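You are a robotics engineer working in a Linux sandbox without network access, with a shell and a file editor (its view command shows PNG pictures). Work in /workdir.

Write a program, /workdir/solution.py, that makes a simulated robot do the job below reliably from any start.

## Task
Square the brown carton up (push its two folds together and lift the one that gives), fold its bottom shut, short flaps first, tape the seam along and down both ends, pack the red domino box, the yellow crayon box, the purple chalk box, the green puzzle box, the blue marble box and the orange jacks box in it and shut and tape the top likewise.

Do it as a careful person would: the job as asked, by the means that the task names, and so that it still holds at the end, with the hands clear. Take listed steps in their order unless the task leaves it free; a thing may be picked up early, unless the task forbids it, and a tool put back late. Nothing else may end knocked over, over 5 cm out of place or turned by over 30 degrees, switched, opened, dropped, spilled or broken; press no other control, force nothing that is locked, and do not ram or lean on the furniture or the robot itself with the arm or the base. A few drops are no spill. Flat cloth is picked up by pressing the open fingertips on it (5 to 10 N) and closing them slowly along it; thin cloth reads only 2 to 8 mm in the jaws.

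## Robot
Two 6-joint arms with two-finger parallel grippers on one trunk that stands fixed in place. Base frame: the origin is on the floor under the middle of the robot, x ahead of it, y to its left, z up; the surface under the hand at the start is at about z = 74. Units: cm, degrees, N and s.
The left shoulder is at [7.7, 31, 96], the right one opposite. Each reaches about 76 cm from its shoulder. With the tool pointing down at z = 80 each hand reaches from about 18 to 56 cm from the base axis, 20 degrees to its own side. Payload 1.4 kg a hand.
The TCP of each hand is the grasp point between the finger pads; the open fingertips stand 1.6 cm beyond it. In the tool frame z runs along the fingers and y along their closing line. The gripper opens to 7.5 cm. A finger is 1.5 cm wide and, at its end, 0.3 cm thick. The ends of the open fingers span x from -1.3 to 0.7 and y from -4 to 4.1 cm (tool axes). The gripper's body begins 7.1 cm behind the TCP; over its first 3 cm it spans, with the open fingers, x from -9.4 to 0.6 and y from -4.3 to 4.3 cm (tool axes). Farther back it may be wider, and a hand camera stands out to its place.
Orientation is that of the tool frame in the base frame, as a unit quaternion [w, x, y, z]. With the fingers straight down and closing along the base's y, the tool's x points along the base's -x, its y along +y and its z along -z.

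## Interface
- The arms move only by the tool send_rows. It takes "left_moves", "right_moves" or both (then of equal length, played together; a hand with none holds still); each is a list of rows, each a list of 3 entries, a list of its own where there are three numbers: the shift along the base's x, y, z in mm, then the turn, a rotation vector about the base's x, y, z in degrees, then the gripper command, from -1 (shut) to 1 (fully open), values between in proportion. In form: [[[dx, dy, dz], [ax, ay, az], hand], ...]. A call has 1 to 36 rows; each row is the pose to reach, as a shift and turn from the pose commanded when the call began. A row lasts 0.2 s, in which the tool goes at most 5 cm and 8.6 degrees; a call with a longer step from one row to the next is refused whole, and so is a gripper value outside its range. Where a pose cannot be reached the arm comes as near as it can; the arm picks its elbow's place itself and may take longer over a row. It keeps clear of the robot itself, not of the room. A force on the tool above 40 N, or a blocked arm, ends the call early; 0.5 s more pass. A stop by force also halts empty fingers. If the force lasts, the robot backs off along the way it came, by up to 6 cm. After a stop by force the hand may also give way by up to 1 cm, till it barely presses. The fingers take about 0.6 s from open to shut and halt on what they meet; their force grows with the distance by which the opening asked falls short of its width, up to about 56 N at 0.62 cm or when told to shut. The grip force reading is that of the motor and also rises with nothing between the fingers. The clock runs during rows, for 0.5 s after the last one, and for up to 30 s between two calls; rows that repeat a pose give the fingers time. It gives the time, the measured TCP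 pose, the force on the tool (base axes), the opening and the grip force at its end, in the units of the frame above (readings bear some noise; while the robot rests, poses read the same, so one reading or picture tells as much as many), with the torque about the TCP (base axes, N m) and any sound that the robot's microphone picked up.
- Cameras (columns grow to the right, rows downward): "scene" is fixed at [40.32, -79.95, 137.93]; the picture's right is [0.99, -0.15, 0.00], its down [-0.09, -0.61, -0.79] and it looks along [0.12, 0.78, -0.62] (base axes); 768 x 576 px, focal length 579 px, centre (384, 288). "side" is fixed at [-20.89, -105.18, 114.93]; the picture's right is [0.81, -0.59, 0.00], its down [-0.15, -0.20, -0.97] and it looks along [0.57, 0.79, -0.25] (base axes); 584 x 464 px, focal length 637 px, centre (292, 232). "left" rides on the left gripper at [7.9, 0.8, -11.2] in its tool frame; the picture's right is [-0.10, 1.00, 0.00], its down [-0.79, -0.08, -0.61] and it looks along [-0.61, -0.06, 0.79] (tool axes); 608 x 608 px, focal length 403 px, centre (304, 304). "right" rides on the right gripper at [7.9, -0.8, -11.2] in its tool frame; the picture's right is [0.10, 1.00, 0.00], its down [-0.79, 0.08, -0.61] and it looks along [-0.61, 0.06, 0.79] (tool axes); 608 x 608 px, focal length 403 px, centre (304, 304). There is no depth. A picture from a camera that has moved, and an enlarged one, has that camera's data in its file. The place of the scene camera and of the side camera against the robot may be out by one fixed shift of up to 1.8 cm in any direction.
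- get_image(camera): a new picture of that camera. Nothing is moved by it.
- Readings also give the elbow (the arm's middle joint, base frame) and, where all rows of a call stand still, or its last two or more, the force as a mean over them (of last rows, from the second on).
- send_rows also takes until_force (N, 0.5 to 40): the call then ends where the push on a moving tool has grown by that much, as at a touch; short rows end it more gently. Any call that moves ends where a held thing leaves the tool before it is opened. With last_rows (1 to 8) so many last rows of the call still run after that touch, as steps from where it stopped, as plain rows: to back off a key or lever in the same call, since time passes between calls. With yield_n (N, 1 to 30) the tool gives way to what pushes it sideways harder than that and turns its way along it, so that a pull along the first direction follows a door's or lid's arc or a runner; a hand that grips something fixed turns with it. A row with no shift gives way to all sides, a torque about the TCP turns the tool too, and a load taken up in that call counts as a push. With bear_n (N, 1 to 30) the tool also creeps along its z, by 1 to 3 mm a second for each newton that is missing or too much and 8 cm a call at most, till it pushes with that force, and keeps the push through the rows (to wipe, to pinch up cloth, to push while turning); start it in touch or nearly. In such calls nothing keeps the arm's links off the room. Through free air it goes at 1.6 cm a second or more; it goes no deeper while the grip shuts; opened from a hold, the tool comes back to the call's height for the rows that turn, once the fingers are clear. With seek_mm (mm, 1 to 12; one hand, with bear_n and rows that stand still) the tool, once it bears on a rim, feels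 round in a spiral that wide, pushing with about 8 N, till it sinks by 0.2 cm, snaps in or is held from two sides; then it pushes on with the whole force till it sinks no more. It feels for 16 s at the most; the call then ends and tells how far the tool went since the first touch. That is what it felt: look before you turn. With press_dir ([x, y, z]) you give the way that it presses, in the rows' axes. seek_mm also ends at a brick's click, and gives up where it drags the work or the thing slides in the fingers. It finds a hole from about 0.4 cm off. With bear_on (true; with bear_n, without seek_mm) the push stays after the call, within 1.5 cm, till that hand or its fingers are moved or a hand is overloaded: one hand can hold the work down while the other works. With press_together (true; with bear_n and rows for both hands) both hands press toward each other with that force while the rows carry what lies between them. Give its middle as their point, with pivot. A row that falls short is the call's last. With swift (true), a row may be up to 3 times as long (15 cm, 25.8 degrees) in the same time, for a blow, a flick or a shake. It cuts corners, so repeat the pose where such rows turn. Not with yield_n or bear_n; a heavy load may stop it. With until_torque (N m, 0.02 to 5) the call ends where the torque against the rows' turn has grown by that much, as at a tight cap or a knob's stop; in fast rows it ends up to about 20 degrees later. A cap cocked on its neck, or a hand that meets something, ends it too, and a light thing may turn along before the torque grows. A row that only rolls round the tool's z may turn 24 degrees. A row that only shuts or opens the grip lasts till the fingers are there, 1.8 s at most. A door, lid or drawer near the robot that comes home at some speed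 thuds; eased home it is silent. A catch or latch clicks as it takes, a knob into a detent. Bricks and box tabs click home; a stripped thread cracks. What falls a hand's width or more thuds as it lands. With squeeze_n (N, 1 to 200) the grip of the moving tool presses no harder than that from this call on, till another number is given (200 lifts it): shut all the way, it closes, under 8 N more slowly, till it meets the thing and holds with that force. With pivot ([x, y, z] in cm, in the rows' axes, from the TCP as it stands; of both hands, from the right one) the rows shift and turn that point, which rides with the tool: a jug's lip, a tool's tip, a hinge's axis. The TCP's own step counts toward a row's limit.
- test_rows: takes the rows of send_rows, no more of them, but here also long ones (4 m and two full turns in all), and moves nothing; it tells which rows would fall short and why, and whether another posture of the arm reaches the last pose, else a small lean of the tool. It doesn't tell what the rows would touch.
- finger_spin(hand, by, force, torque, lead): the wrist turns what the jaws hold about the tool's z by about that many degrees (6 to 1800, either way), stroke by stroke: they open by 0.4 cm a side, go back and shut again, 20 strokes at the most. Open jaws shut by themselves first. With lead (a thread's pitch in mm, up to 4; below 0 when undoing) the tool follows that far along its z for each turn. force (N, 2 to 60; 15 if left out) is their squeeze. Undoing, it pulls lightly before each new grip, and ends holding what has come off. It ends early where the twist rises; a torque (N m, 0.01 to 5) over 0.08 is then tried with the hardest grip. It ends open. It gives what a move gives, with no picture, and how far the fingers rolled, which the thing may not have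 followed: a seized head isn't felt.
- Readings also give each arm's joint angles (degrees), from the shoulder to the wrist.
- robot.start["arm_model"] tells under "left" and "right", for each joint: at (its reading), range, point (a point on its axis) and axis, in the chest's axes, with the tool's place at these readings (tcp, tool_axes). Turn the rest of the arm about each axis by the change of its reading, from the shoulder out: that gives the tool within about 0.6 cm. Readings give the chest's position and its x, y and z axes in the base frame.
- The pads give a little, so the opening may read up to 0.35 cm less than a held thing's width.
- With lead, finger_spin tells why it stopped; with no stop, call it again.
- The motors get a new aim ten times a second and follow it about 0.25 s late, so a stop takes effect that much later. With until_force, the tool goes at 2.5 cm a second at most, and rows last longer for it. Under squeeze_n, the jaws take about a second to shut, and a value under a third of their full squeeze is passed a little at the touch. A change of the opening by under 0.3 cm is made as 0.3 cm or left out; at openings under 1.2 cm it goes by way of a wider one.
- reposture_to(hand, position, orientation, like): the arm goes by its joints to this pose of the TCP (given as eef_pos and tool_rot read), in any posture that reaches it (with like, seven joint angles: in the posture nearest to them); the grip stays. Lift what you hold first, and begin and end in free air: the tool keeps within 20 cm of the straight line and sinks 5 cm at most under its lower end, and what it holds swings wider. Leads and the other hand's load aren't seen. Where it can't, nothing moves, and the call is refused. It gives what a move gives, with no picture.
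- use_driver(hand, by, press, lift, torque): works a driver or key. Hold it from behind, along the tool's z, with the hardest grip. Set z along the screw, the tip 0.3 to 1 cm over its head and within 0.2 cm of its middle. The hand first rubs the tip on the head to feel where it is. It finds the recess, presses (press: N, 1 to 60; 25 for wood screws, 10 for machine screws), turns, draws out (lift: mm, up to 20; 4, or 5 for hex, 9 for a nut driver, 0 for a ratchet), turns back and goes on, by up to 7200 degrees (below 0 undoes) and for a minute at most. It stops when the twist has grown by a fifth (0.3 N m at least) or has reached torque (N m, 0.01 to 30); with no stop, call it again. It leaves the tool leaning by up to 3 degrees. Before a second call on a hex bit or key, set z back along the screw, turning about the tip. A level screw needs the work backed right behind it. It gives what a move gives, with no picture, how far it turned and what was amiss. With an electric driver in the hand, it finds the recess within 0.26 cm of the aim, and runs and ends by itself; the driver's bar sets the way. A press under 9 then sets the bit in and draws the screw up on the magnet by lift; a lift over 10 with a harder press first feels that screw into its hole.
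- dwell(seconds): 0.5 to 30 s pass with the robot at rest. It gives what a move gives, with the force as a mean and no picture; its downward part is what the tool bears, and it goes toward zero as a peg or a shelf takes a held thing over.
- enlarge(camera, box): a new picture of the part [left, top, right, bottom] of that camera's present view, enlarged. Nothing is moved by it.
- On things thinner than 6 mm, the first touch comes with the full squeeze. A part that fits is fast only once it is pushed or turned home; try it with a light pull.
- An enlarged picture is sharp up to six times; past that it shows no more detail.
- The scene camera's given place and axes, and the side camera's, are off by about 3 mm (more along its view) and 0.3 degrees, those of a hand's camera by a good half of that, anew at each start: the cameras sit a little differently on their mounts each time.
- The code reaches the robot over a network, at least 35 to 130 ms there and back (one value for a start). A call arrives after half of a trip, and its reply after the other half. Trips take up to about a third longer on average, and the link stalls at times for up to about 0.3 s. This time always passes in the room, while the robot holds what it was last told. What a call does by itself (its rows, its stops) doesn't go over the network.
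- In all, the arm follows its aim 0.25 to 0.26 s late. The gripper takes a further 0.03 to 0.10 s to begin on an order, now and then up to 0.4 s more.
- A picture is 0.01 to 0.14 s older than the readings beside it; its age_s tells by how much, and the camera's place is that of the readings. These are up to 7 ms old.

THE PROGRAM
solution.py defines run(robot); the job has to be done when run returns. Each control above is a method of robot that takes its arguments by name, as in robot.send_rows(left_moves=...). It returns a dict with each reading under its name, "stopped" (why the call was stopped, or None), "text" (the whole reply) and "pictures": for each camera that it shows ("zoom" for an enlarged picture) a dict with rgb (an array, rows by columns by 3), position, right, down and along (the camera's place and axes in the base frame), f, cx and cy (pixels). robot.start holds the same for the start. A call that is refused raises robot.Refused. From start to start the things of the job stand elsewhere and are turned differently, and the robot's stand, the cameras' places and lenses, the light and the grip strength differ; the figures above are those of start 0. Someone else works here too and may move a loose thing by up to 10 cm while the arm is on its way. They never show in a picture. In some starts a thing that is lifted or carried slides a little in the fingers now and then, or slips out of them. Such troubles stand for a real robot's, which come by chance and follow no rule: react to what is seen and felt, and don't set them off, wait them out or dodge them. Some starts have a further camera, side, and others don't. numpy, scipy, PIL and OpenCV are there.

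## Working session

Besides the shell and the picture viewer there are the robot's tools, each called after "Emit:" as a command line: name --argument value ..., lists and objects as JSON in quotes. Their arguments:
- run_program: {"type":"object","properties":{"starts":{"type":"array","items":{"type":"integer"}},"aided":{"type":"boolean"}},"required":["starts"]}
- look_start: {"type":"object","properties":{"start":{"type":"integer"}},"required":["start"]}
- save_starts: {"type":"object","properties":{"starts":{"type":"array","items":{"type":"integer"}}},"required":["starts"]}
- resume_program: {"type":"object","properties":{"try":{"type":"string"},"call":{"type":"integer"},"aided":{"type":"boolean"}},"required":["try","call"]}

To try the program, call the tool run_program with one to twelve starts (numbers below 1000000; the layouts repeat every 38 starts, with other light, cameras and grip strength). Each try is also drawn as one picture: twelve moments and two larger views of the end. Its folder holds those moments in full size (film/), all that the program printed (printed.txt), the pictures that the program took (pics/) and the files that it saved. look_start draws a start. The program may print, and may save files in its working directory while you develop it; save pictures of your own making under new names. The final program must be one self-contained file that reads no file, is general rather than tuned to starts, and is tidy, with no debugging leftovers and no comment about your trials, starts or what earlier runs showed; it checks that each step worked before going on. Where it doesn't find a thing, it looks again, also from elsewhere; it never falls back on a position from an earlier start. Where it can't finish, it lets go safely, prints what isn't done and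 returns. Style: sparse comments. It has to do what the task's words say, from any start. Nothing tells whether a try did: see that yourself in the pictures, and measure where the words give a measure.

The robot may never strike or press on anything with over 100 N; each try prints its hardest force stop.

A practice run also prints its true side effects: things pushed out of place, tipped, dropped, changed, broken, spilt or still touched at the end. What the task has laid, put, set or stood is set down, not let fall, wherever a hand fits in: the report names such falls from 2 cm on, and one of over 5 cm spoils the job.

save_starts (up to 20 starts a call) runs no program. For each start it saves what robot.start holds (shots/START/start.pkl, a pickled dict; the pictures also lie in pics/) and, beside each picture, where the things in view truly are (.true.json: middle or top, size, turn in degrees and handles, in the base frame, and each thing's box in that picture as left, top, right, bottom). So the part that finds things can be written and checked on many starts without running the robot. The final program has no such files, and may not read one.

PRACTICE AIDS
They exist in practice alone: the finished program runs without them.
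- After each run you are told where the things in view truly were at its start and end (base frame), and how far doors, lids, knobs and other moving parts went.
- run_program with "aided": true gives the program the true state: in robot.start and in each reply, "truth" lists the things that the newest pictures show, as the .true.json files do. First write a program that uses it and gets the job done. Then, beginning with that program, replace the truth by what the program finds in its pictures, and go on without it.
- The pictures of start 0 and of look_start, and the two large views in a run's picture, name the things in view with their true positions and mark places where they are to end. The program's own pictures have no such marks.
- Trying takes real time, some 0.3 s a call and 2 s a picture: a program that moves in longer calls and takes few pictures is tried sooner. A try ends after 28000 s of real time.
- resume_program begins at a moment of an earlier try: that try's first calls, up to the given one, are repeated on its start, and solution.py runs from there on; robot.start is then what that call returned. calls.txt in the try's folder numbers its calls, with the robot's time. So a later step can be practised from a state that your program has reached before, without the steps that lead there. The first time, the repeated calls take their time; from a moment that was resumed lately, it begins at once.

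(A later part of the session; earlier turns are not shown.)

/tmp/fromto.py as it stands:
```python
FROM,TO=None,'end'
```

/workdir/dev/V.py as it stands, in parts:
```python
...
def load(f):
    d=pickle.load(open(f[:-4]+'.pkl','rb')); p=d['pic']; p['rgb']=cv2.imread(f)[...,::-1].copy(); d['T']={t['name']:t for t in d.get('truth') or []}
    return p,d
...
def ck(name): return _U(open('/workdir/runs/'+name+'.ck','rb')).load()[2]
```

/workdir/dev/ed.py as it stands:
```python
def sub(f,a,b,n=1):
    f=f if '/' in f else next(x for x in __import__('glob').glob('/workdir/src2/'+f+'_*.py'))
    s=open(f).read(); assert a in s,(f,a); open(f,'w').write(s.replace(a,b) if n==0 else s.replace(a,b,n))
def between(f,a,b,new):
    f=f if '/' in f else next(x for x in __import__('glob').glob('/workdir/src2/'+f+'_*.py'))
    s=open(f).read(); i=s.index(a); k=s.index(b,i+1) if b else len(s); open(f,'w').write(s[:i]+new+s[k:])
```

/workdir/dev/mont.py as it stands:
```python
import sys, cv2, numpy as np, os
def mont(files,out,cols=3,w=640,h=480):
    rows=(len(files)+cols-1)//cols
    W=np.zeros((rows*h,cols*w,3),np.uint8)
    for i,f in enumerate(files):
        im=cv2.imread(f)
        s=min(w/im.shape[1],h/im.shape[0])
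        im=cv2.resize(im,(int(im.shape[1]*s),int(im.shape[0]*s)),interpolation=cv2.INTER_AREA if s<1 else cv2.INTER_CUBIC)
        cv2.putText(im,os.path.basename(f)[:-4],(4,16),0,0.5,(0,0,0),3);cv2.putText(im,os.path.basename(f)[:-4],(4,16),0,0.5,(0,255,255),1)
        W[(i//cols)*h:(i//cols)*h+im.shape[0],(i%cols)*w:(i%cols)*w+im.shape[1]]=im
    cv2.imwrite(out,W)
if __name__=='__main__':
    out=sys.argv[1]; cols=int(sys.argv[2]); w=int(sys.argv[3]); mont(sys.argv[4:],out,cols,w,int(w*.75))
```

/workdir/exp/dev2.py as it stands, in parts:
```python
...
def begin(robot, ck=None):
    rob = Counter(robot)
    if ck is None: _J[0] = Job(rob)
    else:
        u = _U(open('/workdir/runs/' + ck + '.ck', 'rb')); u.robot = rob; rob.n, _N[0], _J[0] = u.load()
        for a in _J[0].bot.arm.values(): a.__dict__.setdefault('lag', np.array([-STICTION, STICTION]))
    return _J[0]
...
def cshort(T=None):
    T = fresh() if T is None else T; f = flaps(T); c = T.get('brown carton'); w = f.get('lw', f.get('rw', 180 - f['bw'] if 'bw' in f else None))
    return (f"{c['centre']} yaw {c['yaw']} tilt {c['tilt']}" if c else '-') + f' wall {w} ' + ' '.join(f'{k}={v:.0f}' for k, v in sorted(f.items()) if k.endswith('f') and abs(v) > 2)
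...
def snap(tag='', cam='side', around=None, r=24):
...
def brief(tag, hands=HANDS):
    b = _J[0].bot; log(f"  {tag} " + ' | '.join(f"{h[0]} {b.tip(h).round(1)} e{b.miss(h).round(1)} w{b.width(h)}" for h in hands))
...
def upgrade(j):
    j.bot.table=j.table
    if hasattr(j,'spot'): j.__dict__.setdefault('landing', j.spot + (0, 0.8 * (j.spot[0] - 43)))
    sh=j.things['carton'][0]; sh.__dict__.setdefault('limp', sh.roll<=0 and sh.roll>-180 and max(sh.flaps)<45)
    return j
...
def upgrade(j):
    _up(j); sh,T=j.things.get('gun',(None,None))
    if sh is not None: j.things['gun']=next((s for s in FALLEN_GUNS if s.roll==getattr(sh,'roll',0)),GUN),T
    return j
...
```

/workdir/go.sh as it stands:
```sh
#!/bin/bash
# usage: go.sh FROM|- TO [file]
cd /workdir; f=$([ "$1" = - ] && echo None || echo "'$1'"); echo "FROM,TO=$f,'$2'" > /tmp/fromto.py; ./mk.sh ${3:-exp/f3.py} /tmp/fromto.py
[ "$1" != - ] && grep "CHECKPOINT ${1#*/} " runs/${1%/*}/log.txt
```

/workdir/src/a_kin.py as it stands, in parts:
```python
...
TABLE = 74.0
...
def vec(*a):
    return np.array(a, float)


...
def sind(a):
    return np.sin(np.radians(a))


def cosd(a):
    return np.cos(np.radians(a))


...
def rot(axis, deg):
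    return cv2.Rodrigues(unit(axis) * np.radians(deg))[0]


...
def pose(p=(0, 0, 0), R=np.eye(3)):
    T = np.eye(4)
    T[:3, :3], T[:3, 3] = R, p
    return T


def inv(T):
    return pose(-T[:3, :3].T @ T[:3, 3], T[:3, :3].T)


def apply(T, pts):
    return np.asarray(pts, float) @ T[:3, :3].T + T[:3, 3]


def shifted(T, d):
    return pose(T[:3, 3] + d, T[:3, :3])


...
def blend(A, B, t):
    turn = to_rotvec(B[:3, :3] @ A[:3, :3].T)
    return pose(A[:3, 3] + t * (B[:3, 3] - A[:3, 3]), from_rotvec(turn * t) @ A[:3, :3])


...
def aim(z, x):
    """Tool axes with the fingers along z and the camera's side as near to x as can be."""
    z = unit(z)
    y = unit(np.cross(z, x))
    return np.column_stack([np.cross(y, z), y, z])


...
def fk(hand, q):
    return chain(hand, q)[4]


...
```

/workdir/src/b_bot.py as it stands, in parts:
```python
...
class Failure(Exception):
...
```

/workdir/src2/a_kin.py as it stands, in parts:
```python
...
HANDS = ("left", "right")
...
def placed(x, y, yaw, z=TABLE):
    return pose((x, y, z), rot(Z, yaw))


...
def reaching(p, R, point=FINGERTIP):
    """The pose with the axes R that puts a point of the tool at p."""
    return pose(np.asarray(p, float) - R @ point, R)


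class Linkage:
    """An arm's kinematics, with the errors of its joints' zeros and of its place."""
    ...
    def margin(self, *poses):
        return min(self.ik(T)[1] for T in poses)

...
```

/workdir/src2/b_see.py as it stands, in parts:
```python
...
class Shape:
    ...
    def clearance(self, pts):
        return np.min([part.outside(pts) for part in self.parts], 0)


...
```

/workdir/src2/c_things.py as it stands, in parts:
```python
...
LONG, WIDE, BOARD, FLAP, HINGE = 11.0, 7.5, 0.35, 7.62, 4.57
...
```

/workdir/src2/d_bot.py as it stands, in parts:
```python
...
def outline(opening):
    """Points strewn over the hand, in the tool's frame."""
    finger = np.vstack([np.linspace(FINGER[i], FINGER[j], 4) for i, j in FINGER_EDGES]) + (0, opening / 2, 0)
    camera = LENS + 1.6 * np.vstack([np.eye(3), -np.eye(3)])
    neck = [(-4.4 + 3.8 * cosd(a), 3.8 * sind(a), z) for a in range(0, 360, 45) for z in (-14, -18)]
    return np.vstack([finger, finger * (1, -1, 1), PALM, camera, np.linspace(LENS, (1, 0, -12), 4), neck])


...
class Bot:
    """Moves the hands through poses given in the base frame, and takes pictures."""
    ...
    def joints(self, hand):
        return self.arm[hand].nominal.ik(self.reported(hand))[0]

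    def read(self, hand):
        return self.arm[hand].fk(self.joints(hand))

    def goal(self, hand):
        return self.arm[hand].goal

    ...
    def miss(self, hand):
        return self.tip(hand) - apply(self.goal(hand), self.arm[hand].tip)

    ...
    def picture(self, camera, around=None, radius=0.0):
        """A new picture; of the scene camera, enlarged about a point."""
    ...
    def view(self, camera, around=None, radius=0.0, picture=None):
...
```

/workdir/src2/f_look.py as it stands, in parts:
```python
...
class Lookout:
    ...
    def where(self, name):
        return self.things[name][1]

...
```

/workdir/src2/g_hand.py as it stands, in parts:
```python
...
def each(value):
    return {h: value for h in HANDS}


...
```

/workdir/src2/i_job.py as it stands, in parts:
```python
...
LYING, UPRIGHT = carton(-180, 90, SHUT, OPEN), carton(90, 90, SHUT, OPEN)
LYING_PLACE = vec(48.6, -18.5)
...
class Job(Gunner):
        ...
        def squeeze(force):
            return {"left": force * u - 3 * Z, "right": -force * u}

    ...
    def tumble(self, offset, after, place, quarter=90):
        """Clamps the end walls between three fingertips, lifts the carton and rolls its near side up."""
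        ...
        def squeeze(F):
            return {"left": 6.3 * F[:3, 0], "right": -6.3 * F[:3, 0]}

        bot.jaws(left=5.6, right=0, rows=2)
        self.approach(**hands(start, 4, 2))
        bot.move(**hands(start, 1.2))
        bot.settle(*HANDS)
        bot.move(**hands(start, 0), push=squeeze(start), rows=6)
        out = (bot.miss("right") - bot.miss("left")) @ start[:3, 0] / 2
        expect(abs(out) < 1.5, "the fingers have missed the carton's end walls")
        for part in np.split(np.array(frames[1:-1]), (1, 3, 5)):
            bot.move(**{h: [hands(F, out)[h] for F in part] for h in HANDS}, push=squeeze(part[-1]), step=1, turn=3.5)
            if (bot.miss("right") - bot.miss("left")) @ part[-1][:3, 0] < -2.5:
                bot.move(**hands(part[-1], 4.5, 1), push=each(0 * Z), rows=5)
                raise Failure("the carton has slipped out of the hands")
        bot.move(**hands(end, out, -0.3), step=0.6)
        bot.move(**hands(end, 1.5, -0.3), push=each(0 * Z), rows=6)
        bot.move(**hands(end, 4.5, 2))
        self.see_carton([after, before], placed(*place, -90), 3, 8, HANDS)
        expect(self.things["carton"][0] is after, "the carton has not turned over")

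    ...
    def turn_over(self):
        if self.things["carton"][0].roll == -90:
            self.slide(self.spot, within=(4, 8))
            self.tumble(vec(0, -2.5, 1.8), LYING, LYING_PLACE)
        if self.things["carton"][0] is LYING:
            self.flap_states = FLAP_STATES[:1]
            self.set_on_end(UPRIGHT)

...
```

```bash
cd /workdir; cat mk.sh; cat exp/f3.py; sed -n 150,230p exp/dev2.py; grep -n "tumble" runs/106_start18/trace.txt | awk 'NR>9' | grep 2019 | cut -c1-190;  grep -h "tumble:2019" runs/106_start2[357]/trace.txt runs/102_start*/trace.txt | cut -d' ' -f3- | cut -c1-190 | head -24
```

```text
#!/bin/bash
# usage: mk.sh exp/file.py  -> solution.py = src2/*.py + dev2 + file
cd /workdir; cat src2/*.py exp/dev2.py "$@" > solution.py; python3 -m py_compile solution.py && echo built
NAMES=['cal','survey','room','square','stand','half','turned','taped','upright',*TOYS,'half2','turned2','taped2','end']
def main(robot):
    j=begin(robot,FROM); FROM and upgrade(j); steps=dict(zip(NAMES,j.steps())); name=FROM and FROM.split('/')[1]
    if FROM: j.held={h:(*t,None,5.5)[:4] for h,t in j.held.items()}; sh=j.things['carton'][0]; j.things['carton']=(UPRIGHT if sh.roll==90 and name in ('upright','back',*TOYS) else sh),j.where('carton'); sh.__dict__.setdefault('flaps',(0,0,0))
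    for name in NAMES[NAMES.index({'back':'orange'}.get(name,name))+1 if FROM else 0:NAMES.index(TO)+1]:
        j.persist(steps[name][1])
        if name in ('survey','room','end'): report(j)
        if name in TOYS: toys(j,name)
        if name=='room': log('  spot',j.spot)
        checkpoint(j,name)
    if TO=='end': j.leave(); log('DONE')
def _hseen(self):
    if DRY: return
    a = self.bot.arm['right']; g = a.grip; _held(self); G = self.bot.read('right') @ inv(a.grip); t = true_of('gun')
    log('  held', difference(g, a.grip).round(1), 'mid', apply(G, (-4, -.8, 2.9)).round(1), 'tilt %.0f' % np.degrees(np.arccos(G[2, 2])), t and (t['centre'], t['tilt']))
Gunner.see_gun_held = _hseen
def toys(j, n):
    t = true_of(n)
    if t: log('  TOY', n, apply(inv(j.where('carton')), t['centre']).round(1), round(wrap(t['yaw'] - yaw_of(j.where('carton')), 180)), t['tilt'])
def upgrade(j):
    j.bot.table=j.table
    if hasattr(j,'spot'): j.__dict__.setdefault('landing', j.spot + (0, 0.8 * (j.spot[0] - 43)))
    sh=j.things['carton'][0]; sh.__dict__.setdefault('limp', sh.roll<=0 and sh.roll>-180 and max(sh.flaps)<45)
    return j
_up=upgrade
def upgrade(j):
    _up(j); sh,T=j.things.get('gun',(None,None))
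    if sh is not None: j.things['gun']=next((s for s in FALLEN_GUNS if s.roll==getattr(sh,'roll',0)),GUN),T
    return j
def resync(j, n):
    """for a resume from a call between checkpoints"""
    b=j.bot; b.last=b.robot.start; b.robot.n=n
    for h,a in b.arm.items(): a.sent,a.goal,a.push,a.trim,a.opening,a.adrift,a.turning=b.reported(h),b.read(h),0*Z,np.zeros(6),b.width(h),True,b.joints(h)
def go_on(j,frm,to):
    steps=dict(zip(NAMES,j.steps()))
    for name in NAMES[NAMES.index(frm)+1:NAMES.index(to)+1]:
        j.persist(steps[name][1])
        if name in ('survey','room','end'): report(j)
        if name in TOYS: toys(j,name)
        checkpoint(j,name)
    if to=='end': j.leave(); log('DONE')
NAMES=['cal','survey','room','square','stand','half','turned','taped','upright',*TOYS,'half2','turned2','taped2','end']
_srch=Lookout.search
def _search(self,name,*a,**k):
    _srch(self,name,*a,**k); t=true_of(name); log('  found',name,getattr(self.things[name][0],'roll',''),show(self.where(name)),t and (t['centre'],t['yaw'],t['tilt']))
Lookout.search=_search
_persist=Job.persist
def _persisting(self,step,*a):
    def loud(f):
        def g(*a):
            try: return f(*a)
            except Failure: raise
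            except Exception as e:
                log('  !! FAIL CRASH',repr(e)[:150],[(f.name,f.lineno) for f in traceback.extract_tb(e.__traceback__)][-4:]); raise
        return g
    self.recover=loud(lambda:Job.recover(self))
    try: return _persist(self,loud(step),*a)
    finally: del self.recover
Job.persist=_persisting
_resume=Bot.resume
def _resumed(self,why,rows):
    m={h:self.miss(h).round(1) for h in HANDS}; ok=_resume(self,why,rows)
    if 'blocked' in why: log('  !! RESUME',ok,origin(('play','move','press','settle','travel','send')),why[:30],m,{h:self.miss(h).round(1) for h in HANDS})
    return ok
Bot.resume=_resumed
365:591 turn_over:2329>tumble:2019 l [40.8 -1.7 91. ] e[-0.9 -0.1 -1.5] r3 w5.59 p[ 0. -6.  0.] r [ 42.6 -24.   93.3] e[0.3 0.5 0.3] r2 w0.0 p[-0.  6. -0.]
366:592 turn_over:2329>tumble:2019 l [43.5 -5.2 94. ] e[-1.  -1.9  1.9] r6 w5.59 p[ 0. -6. -0.] r [ 45.  -24.2  94.7] e[-0.2  2.   1.8] r5 w0.0 p[-0.  6.  0.]
401:649 turn_over:2329>tumble:2019 l [40.7 -1.8 90.9] e[-1.1 -0.3 -1.6] r3 w5.64 p[ 0. -6.  0.] r [ 42.5 -24.1  93.5] e[0.3 0.3 0.5] r2 w0.0 p[-0.  6. -0.]
402:650 turn_over:2329>tumble:2019 l [43.7 -5.3 94. ] e[-0.8 -1.9  1.8] r6 w5.62 p[ 0. -6. -0.] r [ 44.8 -24.2  95.1] e[-0.3  2.   2.2] r4 w0.0 p[-0.  6.  0.]
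433:702 turn_over:2329>tumble:2019 l [40.4 -1.6 90.9] e[-0.8 -0.1 -1.6] r3 w5.64 p[ 0. -6.  0.] r [ 42.1 -24.   93.2] e[0.3 0.5 0.2] r1 w0.0 p[-0.  6. -0.]
434:703 turn_over:2329>tumble:2019 l [43.1 -5.3 94. ] e[-1.1 -2.   1.8] r6 w5.64 p[ 0. -6. -0.] r [ 44.8 -24.2  94.8] e[-0.1  2.   2. ] r4 w0.0 p[-0.  6.  0.]
469:759 turn_over:2329>tumble:2019 l [40.7 -1.6 91.3] e[-0.8 -0.2 -1.3] r3 w5.59 p[ 0. -6.  0.] r [ 42.4 -24.   93.2] e[0.3 0.3 0.2] r1 w0.0 p[-0.  6. -0.]
470:760 turn_over:2329>tumble:2019 l [43.4 -5.1 94.2] e[-1.1 -1.9  2. ] r6 w5.59 p[ 0. -6. -0.] r [ 45.  -24.2  94.6] e[-0.   1.9  1.7] r4 w0.0 p[-0.  6.  0.]
l [42.5 -1.2 92.3] e[ 0.2  0.1 -0.1] r0 w5.6 p[-0. -6.  0.] r [ 41.9 -23.9  93.1] e[0.3 0.1 0.1] r1 w0.0 p[ 0.  6. -0.]
l [45.  -3.2 91.8] e[ 0.1  0.1 -0.2] r1 w5.6 p[-0. -6.  0.] r [ 44.8 -25.9  93.5] e[0.1 0.1 0.5] r1 w0.0 p[ 0.  6. -0.]
l [47.4 -5.1 91.6] e[ 0.2 -0.  -0.2] r1 w5.6 p[-0. -6.  0.] r [ 48.5 -27.9  93.6] e[ 0.6 -0.   0.6] r2 w0.0 p[ 0.  6. -0.]
l [49.7 -7.1 92.2] e[-0.  -0.1  0.2] r1 w5.6 p[ 0. -6.  0.] r [ 51.5 -29.9  93.7] e[ 0.4 -0.1  0.7] r2 w0.0 p[-0.  6. -0.]
l [41.6 -1.2 92.2] e[-0.1 -0.  -0.2] r1 w5.62 p[-0. -6.  0.] r [ 41.8 -23.7  93.3] e[0.6 0.  0.3] r2 w0.0 p[ 0.  6. -0.]
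l [44.3 -3.2 91.4] e[-0.1 -0.1 -0.6] r1 w5.62 p[-0. -6.  0.] r [ 44.9 -25.7  93.6] e[ 0.3 -0.   0.6] r2 w0.0 p[ 0.  6. -0.]
l [46.8 -5.3 91.2] e[-0.3 -0.2 -0.6] r1 w5.62 p[-0. -6.  0.] r [ 48.2 -27.8  93.8] e[ 0.4 -0.1  0.8] r2 w0.0 p[ 0.  6. -0.]
l [49.6 -7.6 91.9] e[-0.1 -0.5 -0.2] r2 w5.62 p[ 0. -6.  0.] r [ 51.4 -30.   93.6] e[ 0.4 -0.4  0.6] r2 w0.0 p[-0.  6. -0.]
l [41.3 -1.2 91.8] e[-0.6 -0.1 -0.6] r2 w5.61 p[-0. -6.  0.] r [ 41.8 -23.3  93.1] e[0.6 0.  0.1] r2 w0.0 p[ 0.  6. -0.]
l [44.1 -3.4 91.3] e[-0.6 -0.3 -0.6] r1 w5.61 p[-0. -6.  0.] r [ 45.  -25.5  93.4] e[ 0.5 -0.1  0.4] r2 w0.0 p[ 0.  6. -0.]
l [46.3 -5.5 91.5] e[-0.8 -0.3 -0.3] r1 w5.62 p[-0. -6.  0.] r [ 48.3 -27.5  93.5] e[ 0.5 -0.   0.5] r2 w0.0 p[ 0.  6. -0.]
l [49.1 -7.8 92.3] e[-0.6 -0.6  0.2] r1 w5.62 p[ 0. -6. -0.] r [ 51.7 -29.7  93.4] e[ 0.7 -0.2  0.5] r3 w0.0 p[-0.  6.  0.]
```

```bash
cd /workdir; cat > exp/x1.py <<'E'
def main(robot):
    j=upgrade(begin(robot,'106_start18/taped')); b=j.bot
    old=Bot.move
    def move(self,*a,**o):
        if sys._getframe(1).f_code.co_name!='tumble' or 'push' not in o or not np.any(o['push']['left']): return old(self,*a,**o)
        hands=[h for h in HANDS if h in o]
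        if isinstance(o['left'],list):
            for i in range(len(o['left'])):
                g={h:self.goal(h) for h in HANDS}
                for t in (0.5,1):
                    old(self,*a,**{**o,**{h:blend(g[h],o[h][i],t) for h in HANDS}}); snap('t',r=22); brief('   ')
        else:
            old(self,*a,**o); snap('t',r=22); brief('   '); b.view('left'); b.view('right')
    Bot.move=move
    j.turn_over()
E
./mk.sh exp/x1.py
```

```text
built
```

Emit:
resume_program --try "106_start18" --call 525 --aided true

```text
start 18: the program ran to its end; ended at 758 s after 31 calls; force stops 0; side effects: none; picture: runs/107_start18/film.png
truly, at the start (base frame, cm): brown carton middle [54.0, -15.9, 74.2], turned -116.0 degrees; red domino box middle [36.9, 8.9, 75.7], turned 11.0 degrees; brown carton inside top [50.5, -14.1, 81.8], turned -116.0 degrees; yellow crayon box middle [64.1, 3.6, 75.1], turned -106.0 degrees; purple chalk box middle [70.1, 20.6, 75.3], turned 112.0 degrees; green puzzle box middle [44.7, 19.1, 75.8], turned 168.0 degrees; blue marble box middle [48.8, 10.5, 75.8], turned 167.0 degrees; orange jacks box middle [54.8, 24.7, 75.5], turned 96.0 degrees; brown carton back bottom flap middle [39.8, -25.5, 75.1], turned to 0.0 degrees (shut 90.0, open 0.0); brown carton right bottom flap middle [38.6, -28.9, 74.4], turned to -0.0 degrees (shut 90.0, open 0.0); brown carton front bottom flap middle [46.5, -12.1, 74.2], turned to 0.0 degrees (shut 90.0, open 0.0); brown carton left bottom flap middle [48.4, -9.2, 74.8], turned to 0.0 degrees (shut 90.0, open 0.0); brown carton back wall middle [47.3, -29.3, 75.1], turned to 178.0 degrees (shut 90.0, open 0.0); brown carton right wall middle [45.7, -32.4, 74.4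], turned to 2.0 degrees (shut 90.0, open 0.0); brown carton left wall middle [55.6, -12.7, 74.8], turned to 2.0 degrees (shut 90.0, open 0.0); brown carton back top flap middle [54.8, -33.0, 75.1], turned to 0.0 degrees (shut 90.0, open 0.0)
truly, at the end (base frame, cm): brown carton middle [49.9, -12.9, 86.1], turned 104.0 degrees; red domino box middle [36.9, 8.9, 75.7], turned 11.0 degrees; brown carton inside top [42.5, -14.8, 90.1], turned 104.0 degrees; yellow crayon box middle [64.1, 3.6, 75.1], turned -106.0 degrees; purple chalk box middle [70.1, 20.6, 75.3], turned 112.0 degrees; green puzzle box middle [44.7, 19.1, 75.8], turned 168.0 degrees; blue marble box middle [48.8, 10.5, 75.8], turned 167.0 degrees; orange jacks box middle [54.8, 24.7, 75.5], turned 96.0 degrees; brown carton right wall middle [39.7, -3.9, 86.1], turned to 89.4 degrees (shut 90.0, open 0.0); brown carton left bottom flap middle [44.3, -21.9, 90.3], turned to 90.0 degrees (shut 90.0, open 0.0); brown carton left wall middle [45.2, -25.6, 86.1], turned to 89.4 degrees (shut 90.0, open 0.0); brown carton right bottom flap middle [40.6, -7.6, 90.3], turned to 90.0 degrees (shut 90.0, open 0.0); brown carton front bottom flap middle [46.2, -13.9, 90.7], turned to 90.3 degrees (shut 90.0, open 0.0); brown carton right top flap middle [39.7, -3.9, 78.1], turned to -0.1 degrees (shut 90.0, open 0.0); brown carton back bottom flap middle [38.7, -15.7, 90.7], turned to 90.2 degrees (shut 90.0, open 0.0); brown carton left top flap middle [45.2, -25.6, 78.1], turned to -0.0 degrees (shut 90.0, open 0.0)
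truly, parts that move: brown carton back bottom flap turns from 90 (shut) to 0 (open) degrees: 0 at the start, -1.2 to 90.3 on the way, 90.2 at the end; brown carton right bottom flap turns from 90 (shut) to 0 (open) degrees: -0 at the start, -0 to 125.4 on the way, 90 at the end; brown carton front bottom flap turns from 90 (shut) to 0 (open) degrees: 0 at the start, -1.4 to 90.4 on the way, 90.3 at the end; brown carton left bottom flap turns from 90 (shut) to 0 (open) degrees: 0 at the start, 0 to 125.8 on the way, 90 at the end; brown carton back wall turns from 90 (shut) to 0 (open) degrees: 178 at the start, 57.1 to 178 on the way, 90.6 at the end; brown carton right wall turns from 90 (shut) to 0 (open) degrees: 2 at the start, 2 to 135 on the way, 89.4 at the end; brown carton left wall turns from 90 (shut) to 0 (open) degrees: 2 at the start, 2 to 135 on the way, 89.4 at the end; brown carton back top flap turns from 90 (shut) to 0 (open) degrees: 0 at the start, -0.4 to 18.3 on the way, 6.1 at the end
```

```bash
cd /workdir; d=runs/$(ls runs | tail -1); echo $d; cut -c1-170 $d/log.txt | head -30; ls $d | grep png | tr '\n' ' '
```

```text
runs/107_start18
  TRUE t [50.6, -12.2, 86.1] yaw 94.0 tilt 90 wall 89.4 bbf=90 fbf=90 lbf=90 rbf=90
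      l [41.6 -1.4 87.9] e[-0.4 -0.2  0.5] w5.59 | r [ 42.6 -24.3  88.2] e[0.2 0.1 0.3] w0.0
  TRUE t [50.3, -12.2, 86.9] yaw 94.0 tilt 84 wall 89.4 bbf=90 fbf=90 lbf=90 rbf=90
      l [41.4 -1.6 89.1] e[-0.6 -0.3 -0.9] w5.62 | r [ 42.8 -24.1  90.8] e[0.3 0.2 0.4] w0.0
  TRUE t [49.4, -12.7, 86.5] yaw 94.0 tilt 69 wall 89.4 bbf=90 fbf=90 lbf=90 rbf=90
      l [41.2 -1.6 91. ] e[-0.8 -0.2 -1.5] w5.62 | r [ 42.9 -23.9  93.3] e[0.4 0.3 0.4] w0.0
  TRUE t [49.6, -13.2, 86.6] yaw 95.0 tilt 66 wall 89.4 bbf=90 lbf=90 rbf=90
      l [41.6 -2.2 90.9] e[-1.1 -0.3 -1.5] w5.64 | r [ 43.6 -24.3  94. ] e[0.4 0.3 1.1] w0.0
  TRUE t [49.9, -13.8, 86.0] yaw 95.0 tilt 62 wall 89.4 bbf=90 lbf=90 rbf=90
      l [42.5 -2.7 91.1] e[-0.9 -0.4 -1.2] w5.64 | r [ 44.3 -24.9  94. ] e[0.4 0.2 1. ] w0.0
  TRUE t [49.9, -12.9, 86.1] yaw 104.0 tilt 90 wall 89.4 bbf=90 fbf=90 lbf=90 rbf=90
      l [43.3 -4.1 93.1] e[-0.7 -1.3  0.9] w5.59 | r [ 44.6 -24.2  94.5] e[0.  1.4 1.6] w0.0
  TRUE t [49.9, -12.9, 86.1] yaw 104.0 tilt 90 wall 89.4 bbf=90 fbf=90 lbf=90 rbf=90
      l [43.9 -5.2 94.2] e[-0.9 -1.9  2. ] w5.59 | r [ 45.1 -24.1  94.9] e[-0.2  2.   2. ] w0.0
  !! FAIL turn_over:2329>tumble:2022 the carton has slipped out of the hands
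ABORT Failure('the carton has slipped out of the hands') [('main', 2704), ('turn_over', 2329), ('tumble', 2022)]
  TRUE abort [49.9, -12.9, 86.1] yaw 104.0 tilt 90 wall 89.4 bbf=90 fbf=90 lbf=90 rbf=90
film.png s094_approach_scene.png s095_approach_left.png s096_approach_right.png s097_t_snap.png s098_move_left.png s099_move_right.png s100_t_snap.png s101_t_snap.png s102_t_snap.png s103_t_snap.png s104_t_snap.png s105_t_snap.png s106_abort_snap.png 
```

```bash
cd /workdir/runs/107_start18; python3 ../../dev/mont.py ../../pics/a.png 3 480 s097*.png s098*.png s099*.png s100*.png s101*.png s103*.png
```

```text
(no output)
```

View /workdir/pics/a.png

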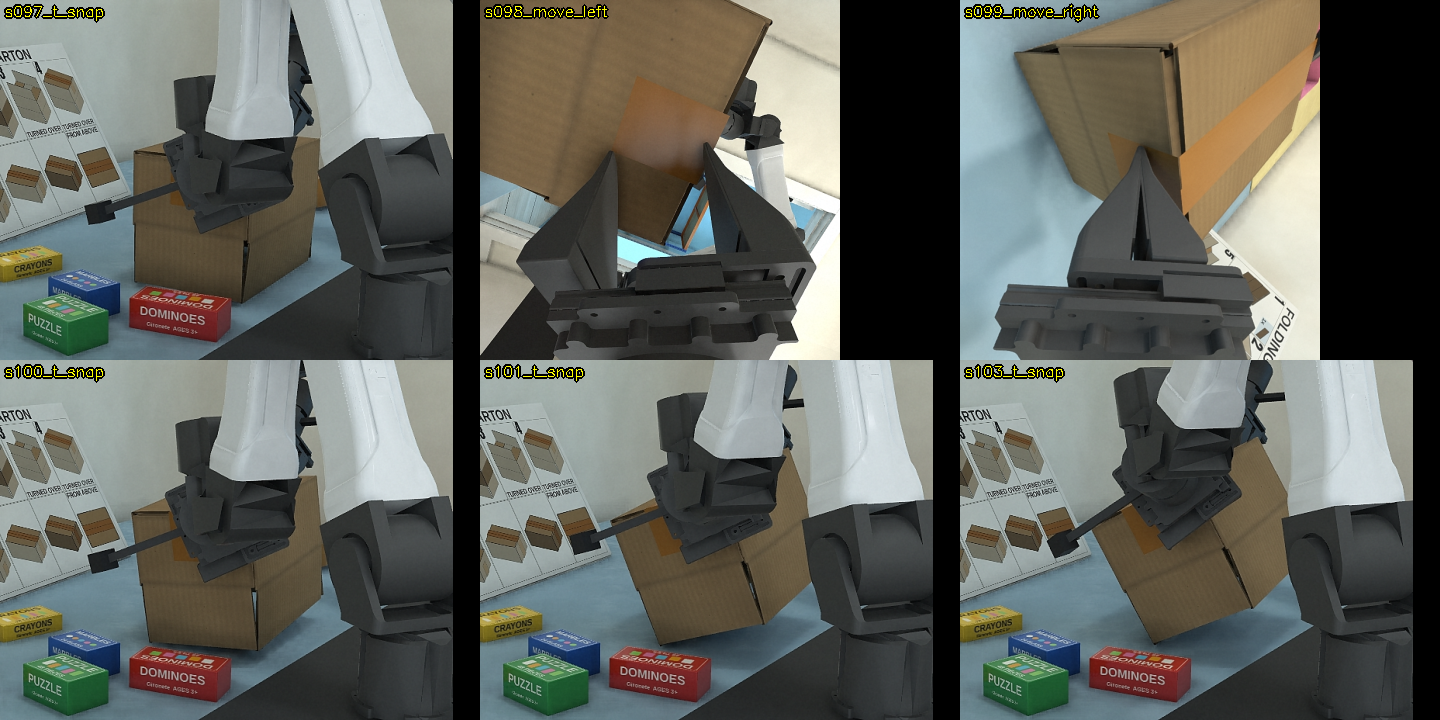

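```bash
cd /workdir; sed -n 1,208p src2/a_kin.py | sed -n '95,208p'; cat > /tmp/t1.py <<'E'
exec(open('/workdir/dev/V.py').read())
import re
for d in sorted(glob.glob('/workdir/runs/10[26]_*')):
    n=[int(l.split()[0]) for l in open(d+'/trace.txt') if 'turn_over' in l and 'tumble' in l and ' p[' in l][:2]
    if not n: continue
    f=open(d+'/joints.pk','rb'); R={}
    try:
        while 1: r=pickle.load(f); R[r[0]]=r
    except EOFError: pass
    L=Linkage('left')
    for k in n:
        c,q=R[k][3]['left'][:2]; T=L.fk(q); print(d[-11:],k,'q',q.round(0),'lead',(c-q).round(1),'y',T[:3,1].round(2),'z',T[:3,2].round(2))
E
python3 /tmp/t1.py
```

```text
def turned(T, R, about):
    return pose(about + R @ (T[:3, 3] - about), R @ T[:3, :3])


def blend(A, B, t):
    turn = to_rotvec(B[:3, :3] @ A[:3, :3].T)
    return pose(A[:3, 3] + t * (B[:3, 3] - A[:3, 3]), from_rotvec(turn * t) @ A[:3, :3])


def gap(A, B):
    return np.linalg.norm(A[:3, 3] - B[:3, 3]), np.linalg.norm(to_rotvec(B[:3, :3] @ A[:3, :3].T))


def aim(z, x):
    """Tool axes with the fingers along z and the camera's side as near to x as can be."""
    z = unit(z)
    y = unit(np.cross(z, x))
    return np.column_stack([np.cross(y, z), y, z])


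def placed(x, y, yaw, z=TABLE):
    return pose((x, y, z), rot(Z, yaw))


def yaw_of(T):
    return atand(T[1, 0], T[0, 0])


def nudged(T, x):
    """The pose after a shift (cm) and a turn (degrees) in its own axes."""
    return T @ pose(x[:3], from_rotvec(x[3:6]))


def leaning(toward, deg):
    """The direction that points down, tilted by deg toward a level direction."""
    return -Z * cosd(deg) + np.asarray(toward, float) * sind(deg)


def reaching(p, R, point=FINGERTIP):
    """The pose with the axes R that puts a point of the tool at p."""
    return pose(np.asarray(p, float) - R @ point, R)


class Linkage:
    """An arm's kinematics, with the errors of its joints' zeros and of its place."""

    def __init__(self, hand):
        self.side = 1.0 if hand == "left" else -1.0
        self.offset, self.shift = np.zeros(6), np.zeros(3)

    @property
    def base(self):
        return vec(6, 30 * self.side, 96) + self.shift

    def chain(self, q):
        """Shoulder, elbow, wrist pitch joint, wrist centre and the tool's pose."""
        s, q = self.side, q + self.offset
        yaw = rot(Z, -s * q[0])
        shoulder = self.base + 2 * yaw[:, 0]
        elbow = shoulder + UPPER * yaw @ vec(sind(q[1]), 0, cosd(q[1]))
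        a = q[1] + q[2] - FORE_BEND
        pitch = elbow + FORE * yaw @ vec(sind(a), 0, cosd(a))
        Rp = yaw @ rot(Y, q[1] + q[2] + q[3] - 180)
        wrist = pitch - WRIST * Rp[:, 2]
        R = Rp @ rot(X, s * (q[4] - 90)) @ rot(Z, s * q[5]) @ DOWN
        return shoulder, elbow, pitch, wrist, pose(wrist + R @ TCP_FROM_WRIST, R)

    def fk(self, q):
        return self.chain(q)[4]

    def ik(self, T):
        """Joint angles, and their margin in degrees to the nearest limit (negative: out of reach)."""
        s = self.side
        w = T[:3, 3] - T[:3, :3] @ TCP_FROM_WRIST - self.base
        yaw = atand(w[1], w[0])
        M = rot(Z, -yaw) @ T[:3, :3] @ DOWN
        roll = -np.degrees(np.arcsin(np.clip(M[1, 2], -1, 1)))
        pitch, spin = atand(M[0, 2], M[2, 2]), atand(M[1, 0], M[1, 1])
        r, h = np.hypot(w[0], w[1]) - 2 + WRIST * sind(pitch), w[2] + WRIST * cosd(pitch)
        d = np.hypot(r, h)
        bend = np.degrees(np.arccos(np.clip((d * d - UPPER ** 2 - FORE ** 2) / (2 * UPPER * FORE), -1, 1)))
        q2 = atand(r, h) - atand(FORE * sind(bend), UPPER + FORE * cosd(bend))
        q3 = bend + FORE_BEND
        q = vec(-s * yaw, q2, q3, pitch + 180 - q2 - q3, 90 + s * roll, s * spin) - self.offset
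        return q, min((q - Q_LOW).min(), (Q_HIGH - q).min(), 6 * (UPPER + FORE - 0.4 - d))

    def margin(self, *poses):
        return min(self.ik(T)[1] for T in poses)

    def give(self, q, force, point):
        """The degrees by which the joints give while they exert this force at a point of the tool."""
        s = self.side
        shoulder, elbow, pitch, wrist, T = self.chain(q)
        across = rot(Z, -s * q[0])[:, 1]
        axes = [-s * Z, across, across, across, s * np.cross(across, unit(pitch - wrist)), -s * T[:3, 2]]
        places = [self.base, shoulder, elbow, pitch, wrist, wrist]
        torque = np.einsum("ij,ij->i", axes, np.cross(apply(T, point) - places, force)) / 100
        return np.degrees(torque / STIFFNESS)

    def eased(self, T, point=FINGERTIP, margin=3.0):
        """The pose, spun and pitched about a point of the tool by as little as its reach asks for."""
        p, spin = apply(T, point), self.ik(T)[0][5]
        excess = np.clip(spin - np.clip(spin, Q_LOW[5] + margin + 1, Q_HIGH[5] - margin - 1), -14, 14)
        T = turned(T, rot(T[:3, 2], self.side * excess), p)
        across = np.cross(Z, apply(T, -TCP_FROM_WRIST) - self.base)
        best = None
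        for deg in sorted(np.arange(-30, 61.0), key=abs):
            U = turned(T, rot(across, -deg), p)
            m = self.margin(U)
            if m >= margin:
                return U
            if best is None or m > best[0] + 0.2:
                best = m, U
        return best[1]
102_start10 746 q [ 29.  32. 143. -75.  42. -68.] lead [-1.5  0.4  2.4 -0.7  0.4 -0.1] y [0.5  0.01 0.87] z [ 0.22 -0.97 -0.11]
102_start10 747 q [ 29.  20. 142. -61.  44. -68.] lead [  1.8  12.8  -0.9 -13.9  -2.8   0.3] y [0.52 0.01 0.86] z [ 0.24 -0.96 -0.13]
102_start19 524 q [ 28.  28. 143. -69.  41. -62.] lead [-1.5  0.6  0.3  0.8  0.3 -1.2] y [0.61 0.03 0.79] z [ 0.21 -0.97 -0.13]
102_start19 525 q [ 29.  17. 141. -56.  43. -61.] lead [  1.7  12.3  -0.2 -13.8  -2.5   0.1] y [0.62 0.04 0.78] z [ 0.24 -0.96 -0.14]
102_start20 637 q [ 28.  30. 140. -68.  40. -63.] lead [-1.5  0.4  0.4  0.9 -1.3 -1.4] y [0.61 0.01 0.8 ] z [ 0.2  -0.97 -0.13]
102_start20 638 q [ 28.  19. 139. -56.  42. -62.] lead [  1.7  11.9  -0.6 -12.3  -2.6  -0.2] y [0.61 0.03 0.79] z [ 0.22 -0.96 -0.14]
102_start21 539 q [ 27.  31. 143. -71.  39. -67.] lead [-1.6  0.9  1.7 -0.5  0.2 -1.1] y [ 0.57 -0.01  0.82] z [ 0.19 -0.97 -0.14]
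102_start21 540 q [ 27.  20. 142. -58.  40. -66.] lead [  1.9  13.1  -1.  -15.3  -2.2   0.3] y [ 0.58 -0.01  0.81] z [ 0.2  -0.97 -0.16]
102_start22 644 q [ 28.  26. 146. -70.  40. -58.] lead [-1.6  0.6  1.6  0.1  0.3 -0.4] y [0.67 0.02 0.74] z [ 0.19 -0.97 -0.14]
102_start22 645 q [ 28.  14. 144. -57.  41. -58.] lead [  1.4  13.1  -0.2 -14.3  -2.3  -0.1] y [0.67 0.04 0.74] z [ 0.21 -0.97 -0.14]
106_start13 568 q [ 28.  33. 141. -69.  43. -67.] lead [-1.6 -0.9  0.2 -0.5 -0.1  0.1] y [ 0.58 -0.01  0.82] z [ 0.23 -0.96 -0.18]
106_start13 569 q [ 29.  22. 140. -58.  44. -66.] lead [  1.6  11.6  -1.4 -12.1  -2.7  -0.1] y [ 0.59 -0.    0.81] z [ 0.25 -0.95 -0.18]
106_start18 536 q [ 31.  33. 144. -72.  51. -72.] lead [-1.5  0.5  2.2 -0.9  0.1  0.1] y [ 0.49 -0.02  0.87] z [ 0.31 -0.93 -0.2 ]
106_start18 537 q [ 32.  21. 144. -58.  52. -72.] lead [  1.7  13.1  -1.8 -14.2  -3.1   0.1] y [ 0.51 -0.02  0.86] z [ 0.32 -0.92 -0.22]
106_start23 522 q [ 26.  34. 138. -69.  36. -64.] lead [-1.7 -1.3  1.8 -0.2 -1.3 -1. ] y [ 0.61 -0.01  0.79] z [ 0.16 -0.98 -0.13]
106_start23 523 q [ 26.  23. 137. -57.  37. -63.] lead [  1.8  11.9  -1.1 -13.5  -2.5   0. ] y [0.63 0.   0.78] z [ 0.18 -0.97 -0.14]
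106_start24 523 q [ 27.  32. 142. -71.  43. -71.] lead [-2.  -1.4  2.4  0.7  0.6 -1.1] y [ 0.5  -0.    0.87] z [ 0.26 -0.95 -0.15]
106_start24 524 q [ 28.  21. 141. -56.  43. -70.] lead [  1.3  12.4  -1.1 -14.6  -1.5   0.1] y [ 0.54 -0.03  0.84] z [ 0.24 -0.95 -0.19]
106_start25 628 q [ 27.  32. 142. -73.  38. -68.] lead [-1.7 -1.5  1.7  0.3  0.2 -1.2] y [ 0.51 -0.01  0.86] z [ 0.18 -0.98 -0.11]
106_start25 629 q [ 28.  20. 141. -61.  39. -68.] lead [  1.7  12.9  -0.7 -13.4  -2.1   0.1] y [ 0.52 -0.    0.85] z [ 0.19 -0.97 -0.12]
106_start26 698 q [ 28.  40. 131. -73.  50. -73.] lead [-2.1  0.8  2.6 -0.7  0.2 -0.9] y [0.37 0.05 0.93] z [ 0.38 -0.92 -0.1 ]
106_start26 699 q [ 28.  31. 131. -60.  51. -73.] lead [  1.2  10.1  -1.7 -12.6  -2.7   0.4] y [0.43 0.02 0.9 ] z [ 0.37 -0.91 -0.16]
106_start27 538 q [ 25.  33. 138. -62.  36. -64.] lead [-1.6  0.6  2.5 -0.6  0.6 -0.2] y [ 0.67 -0.03  0.74] z [ 0.17 -0.97 -0.19]
106_start27 539 q [ 25.  22. 138. -50.  38. -63.] lead [  1.4  12.1  -1.1 -14.4  -2.7  -0.4] y [ 0.7  -0.02  0.71] z [ 0.19 -0.96 -0.21]
```

```bash
cd /workdir; cat > /tmp/t1.py <<'E'
exec(open('/workdir/dev/V.py').read())
for d in sorted(glob.glob('/workdir/runs/10[26]_*/taped.ck')):
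    self=ck(d[14:-3]); bot=self.bot; before,T=self.things['carton']; after=LYING; place=LYING_PLACE; quarter=90; out=[]
    if np.linalg.norm(T[:2,3]-self.spot)>4: T=placed(*self.spot,-90)
    for offset in (vec(0,-2.5,1.8),vec(0,-2.5,.8),vec(0,-1.8,.8),vec(0,-2.5,0)):
        start = T @ pose(before.middle * Z + offset)
        end = placed(*place, -90) @ pose(after.middle * Z, rot(X, -quarter)) @ pose(offset)
        corners = apply(inv(start) @ T, before.corners)
        low = min((corners @ rot(X, -a)[2]).min() for a in np.linspace(0, quarter, 7))
        lifted = [shifted(F, (TABLE + 1.8 - low - F[2, 3]) * Z) for F in (start, end)]
        frames = [start] + [blend(*lifted, t) for t in np.linspace(0, 1, 7)] + [end]
        def grip(tilt, spin):
            toward = rot(X, -spin) @ Y
            return reaching(-(LONG + 0.3) * X, aim(X * cosd(tilt) + toward * sind(tilt), toward), vec(-1.3, 0, 1.6))
        def parts(G):
            room = min(self.clearance(apply(F @ G, outline(6.0)), ["carton"]) for F in (start, end))
            return bot.arm["left"].margin(*(F @ G for F in frames)) / 6, room, (start @ G)[2, 2] / 9
        def merit(a):
            p=parts(grip(*a)); return min(p[0],p[1],2.5)+p[2]
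        a=max(product((16, 22, 29, 35), (20, 28, 35, 43, 50)),key=merit); p=parts(grip(*a)); out.append(f'{a} m{6*p[0]:.0f} r{p[1]:.1f}')
    print(d[14:25],show if 0 else T[:2,3].round(1),' | '.join(out))
E
python3 /tmp/t1.py; sed -n 1,25p src2/a_kin.py | grep -n "Q_\|STI"
```

```text
102_start10 [ 43.5 -12.8] (16, 35) m14 r2.5 | (22, 35) m16 r3.9 | (22, 35) m16 r3.2 | (16, 43) m15 r3.2
102_start19 [ 42.9 -12.1] (16, 43) m15 r2.7 | (16, 43) m15 r2.3 | (22, 35) m15 r2.8 | (16, 43) m14 r2.3
102_start20 [ 43.4 -12.6] (16, 43) m15 r3.2 | (16, 43) m15 r3.2 | (16, 43) m15 r2.5 | (16, 43) m15 r3.2
102_start21 [ 43.3 -12.8] (16, 35) m14 r4.2 | (16, 35) m15 r4.3 | (16, 35) m15 r4.3 | (22, 35) m17 r4.9
102_start22 [ 42.9 -12. ] (16, 43) m13 r3.1 | (22, 35) m14 r3.9 | (22, 35) m15 r3.2 | (22, 43) m14 r4.3
106_start13 [ 42.9 -12.8] (16, 35) m17 r2.5 | (16, 35) m17 r2.5 | (22, 28) m15 r2.8 | (16, 35) m15 r2.5
106_start18 [ 43.9 -12.9] (22, 28) m11 r2.1 | (22, 28) m15 r2.1 | (22, 35) m12 r1.8 | (22, 35) m17 r2.5
106_start23 [ 43.6 -12.9] (16, 35) m14 r4.6 | (16, 35) m14 r3.7 | (22, 28) m15 r5.1 | (22, 35) m16 r4.3
106_start24 [ 44.  -12.6] (22, 28) m11 r2.1 | (22, 28) m15 r2.1 | (22, 35) m11 r1.8 | (22, 35) m16 r2.5
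106_start25 [ 43.1 -12.6] (16, 35) m15 r2.8 | (22, 35) m15 r2.6 | (22, 35) m15 r2.6 | (22, 35) m16 r2.5
106_start26 [ 50.1 -12.8] (22, 20) m16 r3.6 | (16, 28) m19 r2.8 | (22, 20) m15 r3.1 | (16, 28) m18 r2.8
106_start27 [ 43.3 -12.4] (16, 35) m16 r2.5 | (16, 35) m16 r2.5 | (16, 43) m14 r2.4 | (16, 35) m16 r2.5
19:Q_LOW = np.array([-148.0, -88, 2, -88, 2, -118])
20:Q_HIGH = np.array([173.0, 118, 175, 88, 178, 118])
23:STIFFNESS = np.array([80.0, 80, 80, 10, 10, 10])  # N m/rad
24:STICTION = np.array([0.3, 1.2, 0.7, 0.9, 1.1, 1.0])  # degrees
```

```bash
cd /workdir; cat > /tmp/e.py <<'E'
exec(open('/workdir/dev/ed.py').read())
between('i','        for part in np.split(np.array(frames[1:-1]), (1, 3, 5)):','        bot.move(**hands(end, 1.5, -0.3)','''        stray = each(0 * Z)
        for F in frames[1:-1] + [blend(frames[-2], end, 0.5), shifted(end, -0.3 * Z)]:
            u, goals = F[:3, 0], hands(F, out)
            bot.move(**{h: shifted(goals[h], -stray[h]) for h in HANDS}, push=squeeze(F), step=0.8, turn=3.5)
            if (bot.miss("right") - bot.miss("left")) @ u < -2.5:
                bot.move(**hands(F, 4.5, 1), push=each(0 * Z), rows=5)
                raise Failure("the carton has slipped out of the hands")
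            stray = {h: np.clip(0.5 * (stray[h] + bot.miss(h) - (bot.miss(h) @ u) * u), -1.5, 1.5) for h in HANDS}
''')
sub('i','self.tumble(vec(0, -2.5, 1.8), LYING, LYING_PLACE)','self.tumble(vec(0, -2.5, 0.4), LYING, LYING_PLACE)')
E
python3 /tmp/e.py; cat > exp/x1.py <<'E'
def main(robot):
    j=upgrade(begin(robot,FROM)); b=j.bot
    old=Bot.move
    def move(self,*a,**o):
        old(self,*a,**o)
        if sys._getframe(1).f_code.co_name=='tumble' and np.any(self.arm['left'].push): self.picture('scene',j.where('carton')[:3,3]+10*Z,22); brief(cshort()[:42])
    Bot.move=move
    j.turn_over()
E
./go.sh 106_start18/taped end exp/x1.py; grep "CHECKPOINT taped " runs/106_start2[46]/log.txt runs/106_start13/log.txt
```

```text
built
CHECKPOINT taped call 525 t 729.0 real 841
runs/106_start24/log.txt:CHECKPOINT taped call 510 t 739.6 real 822
runs/106_start26/log.txt:CHECKPOINT taped call 685 t 1046.8 real 1037
runs/106_start13/log.txt:CHECKPOINT taped call 555 t 826.7 real 925
```

Emit:
resume_program --try "106_start18" --call 525 --aided true

```text
start 18: the program ran to its end; ended at 754 s after 22 calls; force stops 0; side effects: none; picture: runs/108_start18/film.png
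truly, at the start (base frame, cm): brown carton middle [54.0, -15.9, 74.2], turned -116.0 degrees; red domino box middle [36.9, 8.9, 75.7], turned 11.0 degrees; brown carton inside top [50.5, -14.1, 81.8], turned -116.0 degrees; yellow crayon box middle [64.1, 3.6, 75.1], turned -106.0 degrees; purple chalk box middle [70.1, 20.6, 75.3], turned 112.0 degrees; green puzzle box middle [44.7, 19.1, 75.8], turned 168.0 degrees; blue marble box middle [48.8, 10.5, 75.8], turned 167.0 degrees; orange jacks box middle [54.8, 24.7, 75.5], turned 96.0 degrees; brown carton back bottom flap middle [39.8, -25.5, 75.1], turned to 0.0 degrees (shut 90.0, open 0.0); brown carton right bottom flap middle [38.6, -28.9, 74.4], turned to -0.0 degrees (shut 90.0, open 0.0); brown carton front bottom flap middle [46.5, -12.1, 74.2], turned to 0.0 degrees (shut 90.0, open 0.0); brown carton left bottom flap middle [48.4, -9.2, 74.8], turned to 0.0 degrees (shut 90.0, open 0.0); brown carton back wall middle [47.3, -29.3, 75.1], turned to 178.0 degrees (shut 90.0, open 0.0); brown carton right wall middle [45.7, -32.4, 74.4], turned to 2.0 degrees (shut 90.0, open 0.0); brown carton left wall middle [55.6, -12.7, 74.8], turned to 2.0 degrees (shut 90.0, open 0.0); brown carton back top flap middle [54.8, -33.0, 75.1], turned to 0.0 degrees (shut 90.0, open 0.0)
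truly, at the end (base frame, cm): brown carton middle [49.0, -12.2, 86.1], turned 95.0 degrees; red domino box middle [36.9, 8.9, 75.7], turned 11.0 degrees; brown carton inside top [41.4, -12.8, 90.1], turned 95.0 degrees; yellow crayon box middle [64.1, 3.6, 75.1], turned -106.0 degrees; purple chalk box middle [70.1, 20.6, 75.3], turned 112.0 degrees; green puzzle box middle [44.7, 19.1, 75.8], turned 168.0 degrees; blue marble box middle [48.8, 10.5, 75.8], turned 167.0 degrees; orange jacks box middle [54.8, 24.7, 75.5], turned 96.0 degrees; brown carton right wall middle [40.5, -1.6, 86.1], turned to 89.4 degrees (shut 90.0, open 0.0); brown carton right bottom flap middle [40.7, -5.4, 90.3], turned to 90.0 degrees (shut 90.0, open 0.0); brown carton left wall middle [42.3, -23.9, 86.1], turned to 89.4 degrees (shut 90.0, open 0.0); brown carton left bottom flap middle [42.0, -20.1, 90.3], turned to 90.0 degrees (shut 90.0, open 0.0); brown carton right top flap middle [40.5, -1.6, 78.1], turned to -0.1 degrees (shut 90.0, open 0.0); brown carton front bottom flap middle [45.2, -12.5, 90.7], turned to 90.3 degrees (shut 90.0, open 0.0); brown carton back bottom flap middle [37.5, -13.0, 90.7], turned to 90.2 degrees (shut 90.0, open 0.0); brown carton left top flap middle [42.3, -23.9, 78.1], turned to -0.0 degrees (shut 90.0, open 0.0)
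truly, parts that move: brown carton back bottom flap turns from 90 (shut) to 0 (open) degrees: 0 at the start, 0 to 90.2 on the way, 90.2 at the end; brown carton right bottom flap turns from 90 (shut) to 0 (open) degrees: -0 at the start, -0 to 90 on the way, 90 at the end; brown carton front bottom flap turns from 90 (shut) to 0 (open) degrees: 0 at the start, 0 to 90.3 on the way, 90.3 at the end; brown carton left bottom flap turns from 90 (shut) to 0 (open) degrees: 0 at the start, 0 to 90 on the way, 90 at the end; brown carton back wall turns from 90 (shut) to 0 (open) degrees: 178 at the start, 90.6 to 178 on the way, 90.6 at the end; brown carton right wall turns from 90 (shut) to 0 (open) degrees: 2 at the start, 2 to 89.4 on the way, 89.4 at the end; brown carton left wall turns from 90 (shut) to 0 (open) degrees: 2 at the start, 2 to 89.4 on the way, 89.4 at the end; brown carton back top flap turns from 90 (shut) to 0 (open) degrees: 0 at the start, 0 to 0 on the way, 0 at the end
```

```bash
cd /workdir; d=runs/$(ls runs | tail -1); echo $d; cut -c1-170 $d/log.txt | head -30
```

```text
runs/108_start18
  [50.6, -12.4, 86.1] yaw 93.0 tilt 90 wall  l [41.9 -1.4 86.6] e[-0.1 -0.2  0.7] w5.59 | r [ 42.6 -24.3  86.8] e[0.1 0.1 0.4] w0.0
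  [50.8, -12.4, 91.0] yaw 93.0 tilt 89 wall  l [42.1 -1.3 91.6] e[0.2 0.1 0.2] w5.59 | r [ 42.7 -24.2  92. ] e[0.3 0.1 0.1] w0.0
  [51.3, -13.6, 88.9] yaw 91.0 tilt 75 wall  l [43.5 -2.  91.1] e[0.5 0.2 0.1] w5.59 | r [ 43.4 -25.   92.6] e[-0.1  0.2  0.8] w0.0
  [49.1, -13.9, 86.1] yaw 98.0 tilt 90 wall  l [43.1 -5.2 93.1] e[-0.7 -2.   2.2] w5.59 | r [ 44.7 -24.2  93.3] e[-0.2  1.9  1.9] w0.0
  !! FAIL turn_over:2331>tumble:2024 the carton has slipped out of the hands
ABORT Failure('the carton has slipped out of the hands') [('main', 2699), ('turn_over', 2331), ('tumble', 2024)]
  TRUE abort [49.0, -12.2, 86.1] yaw 95.0 tilt 90 wall 89.4 bbf=90 fbf=90 lbf=90 rbf=90
```

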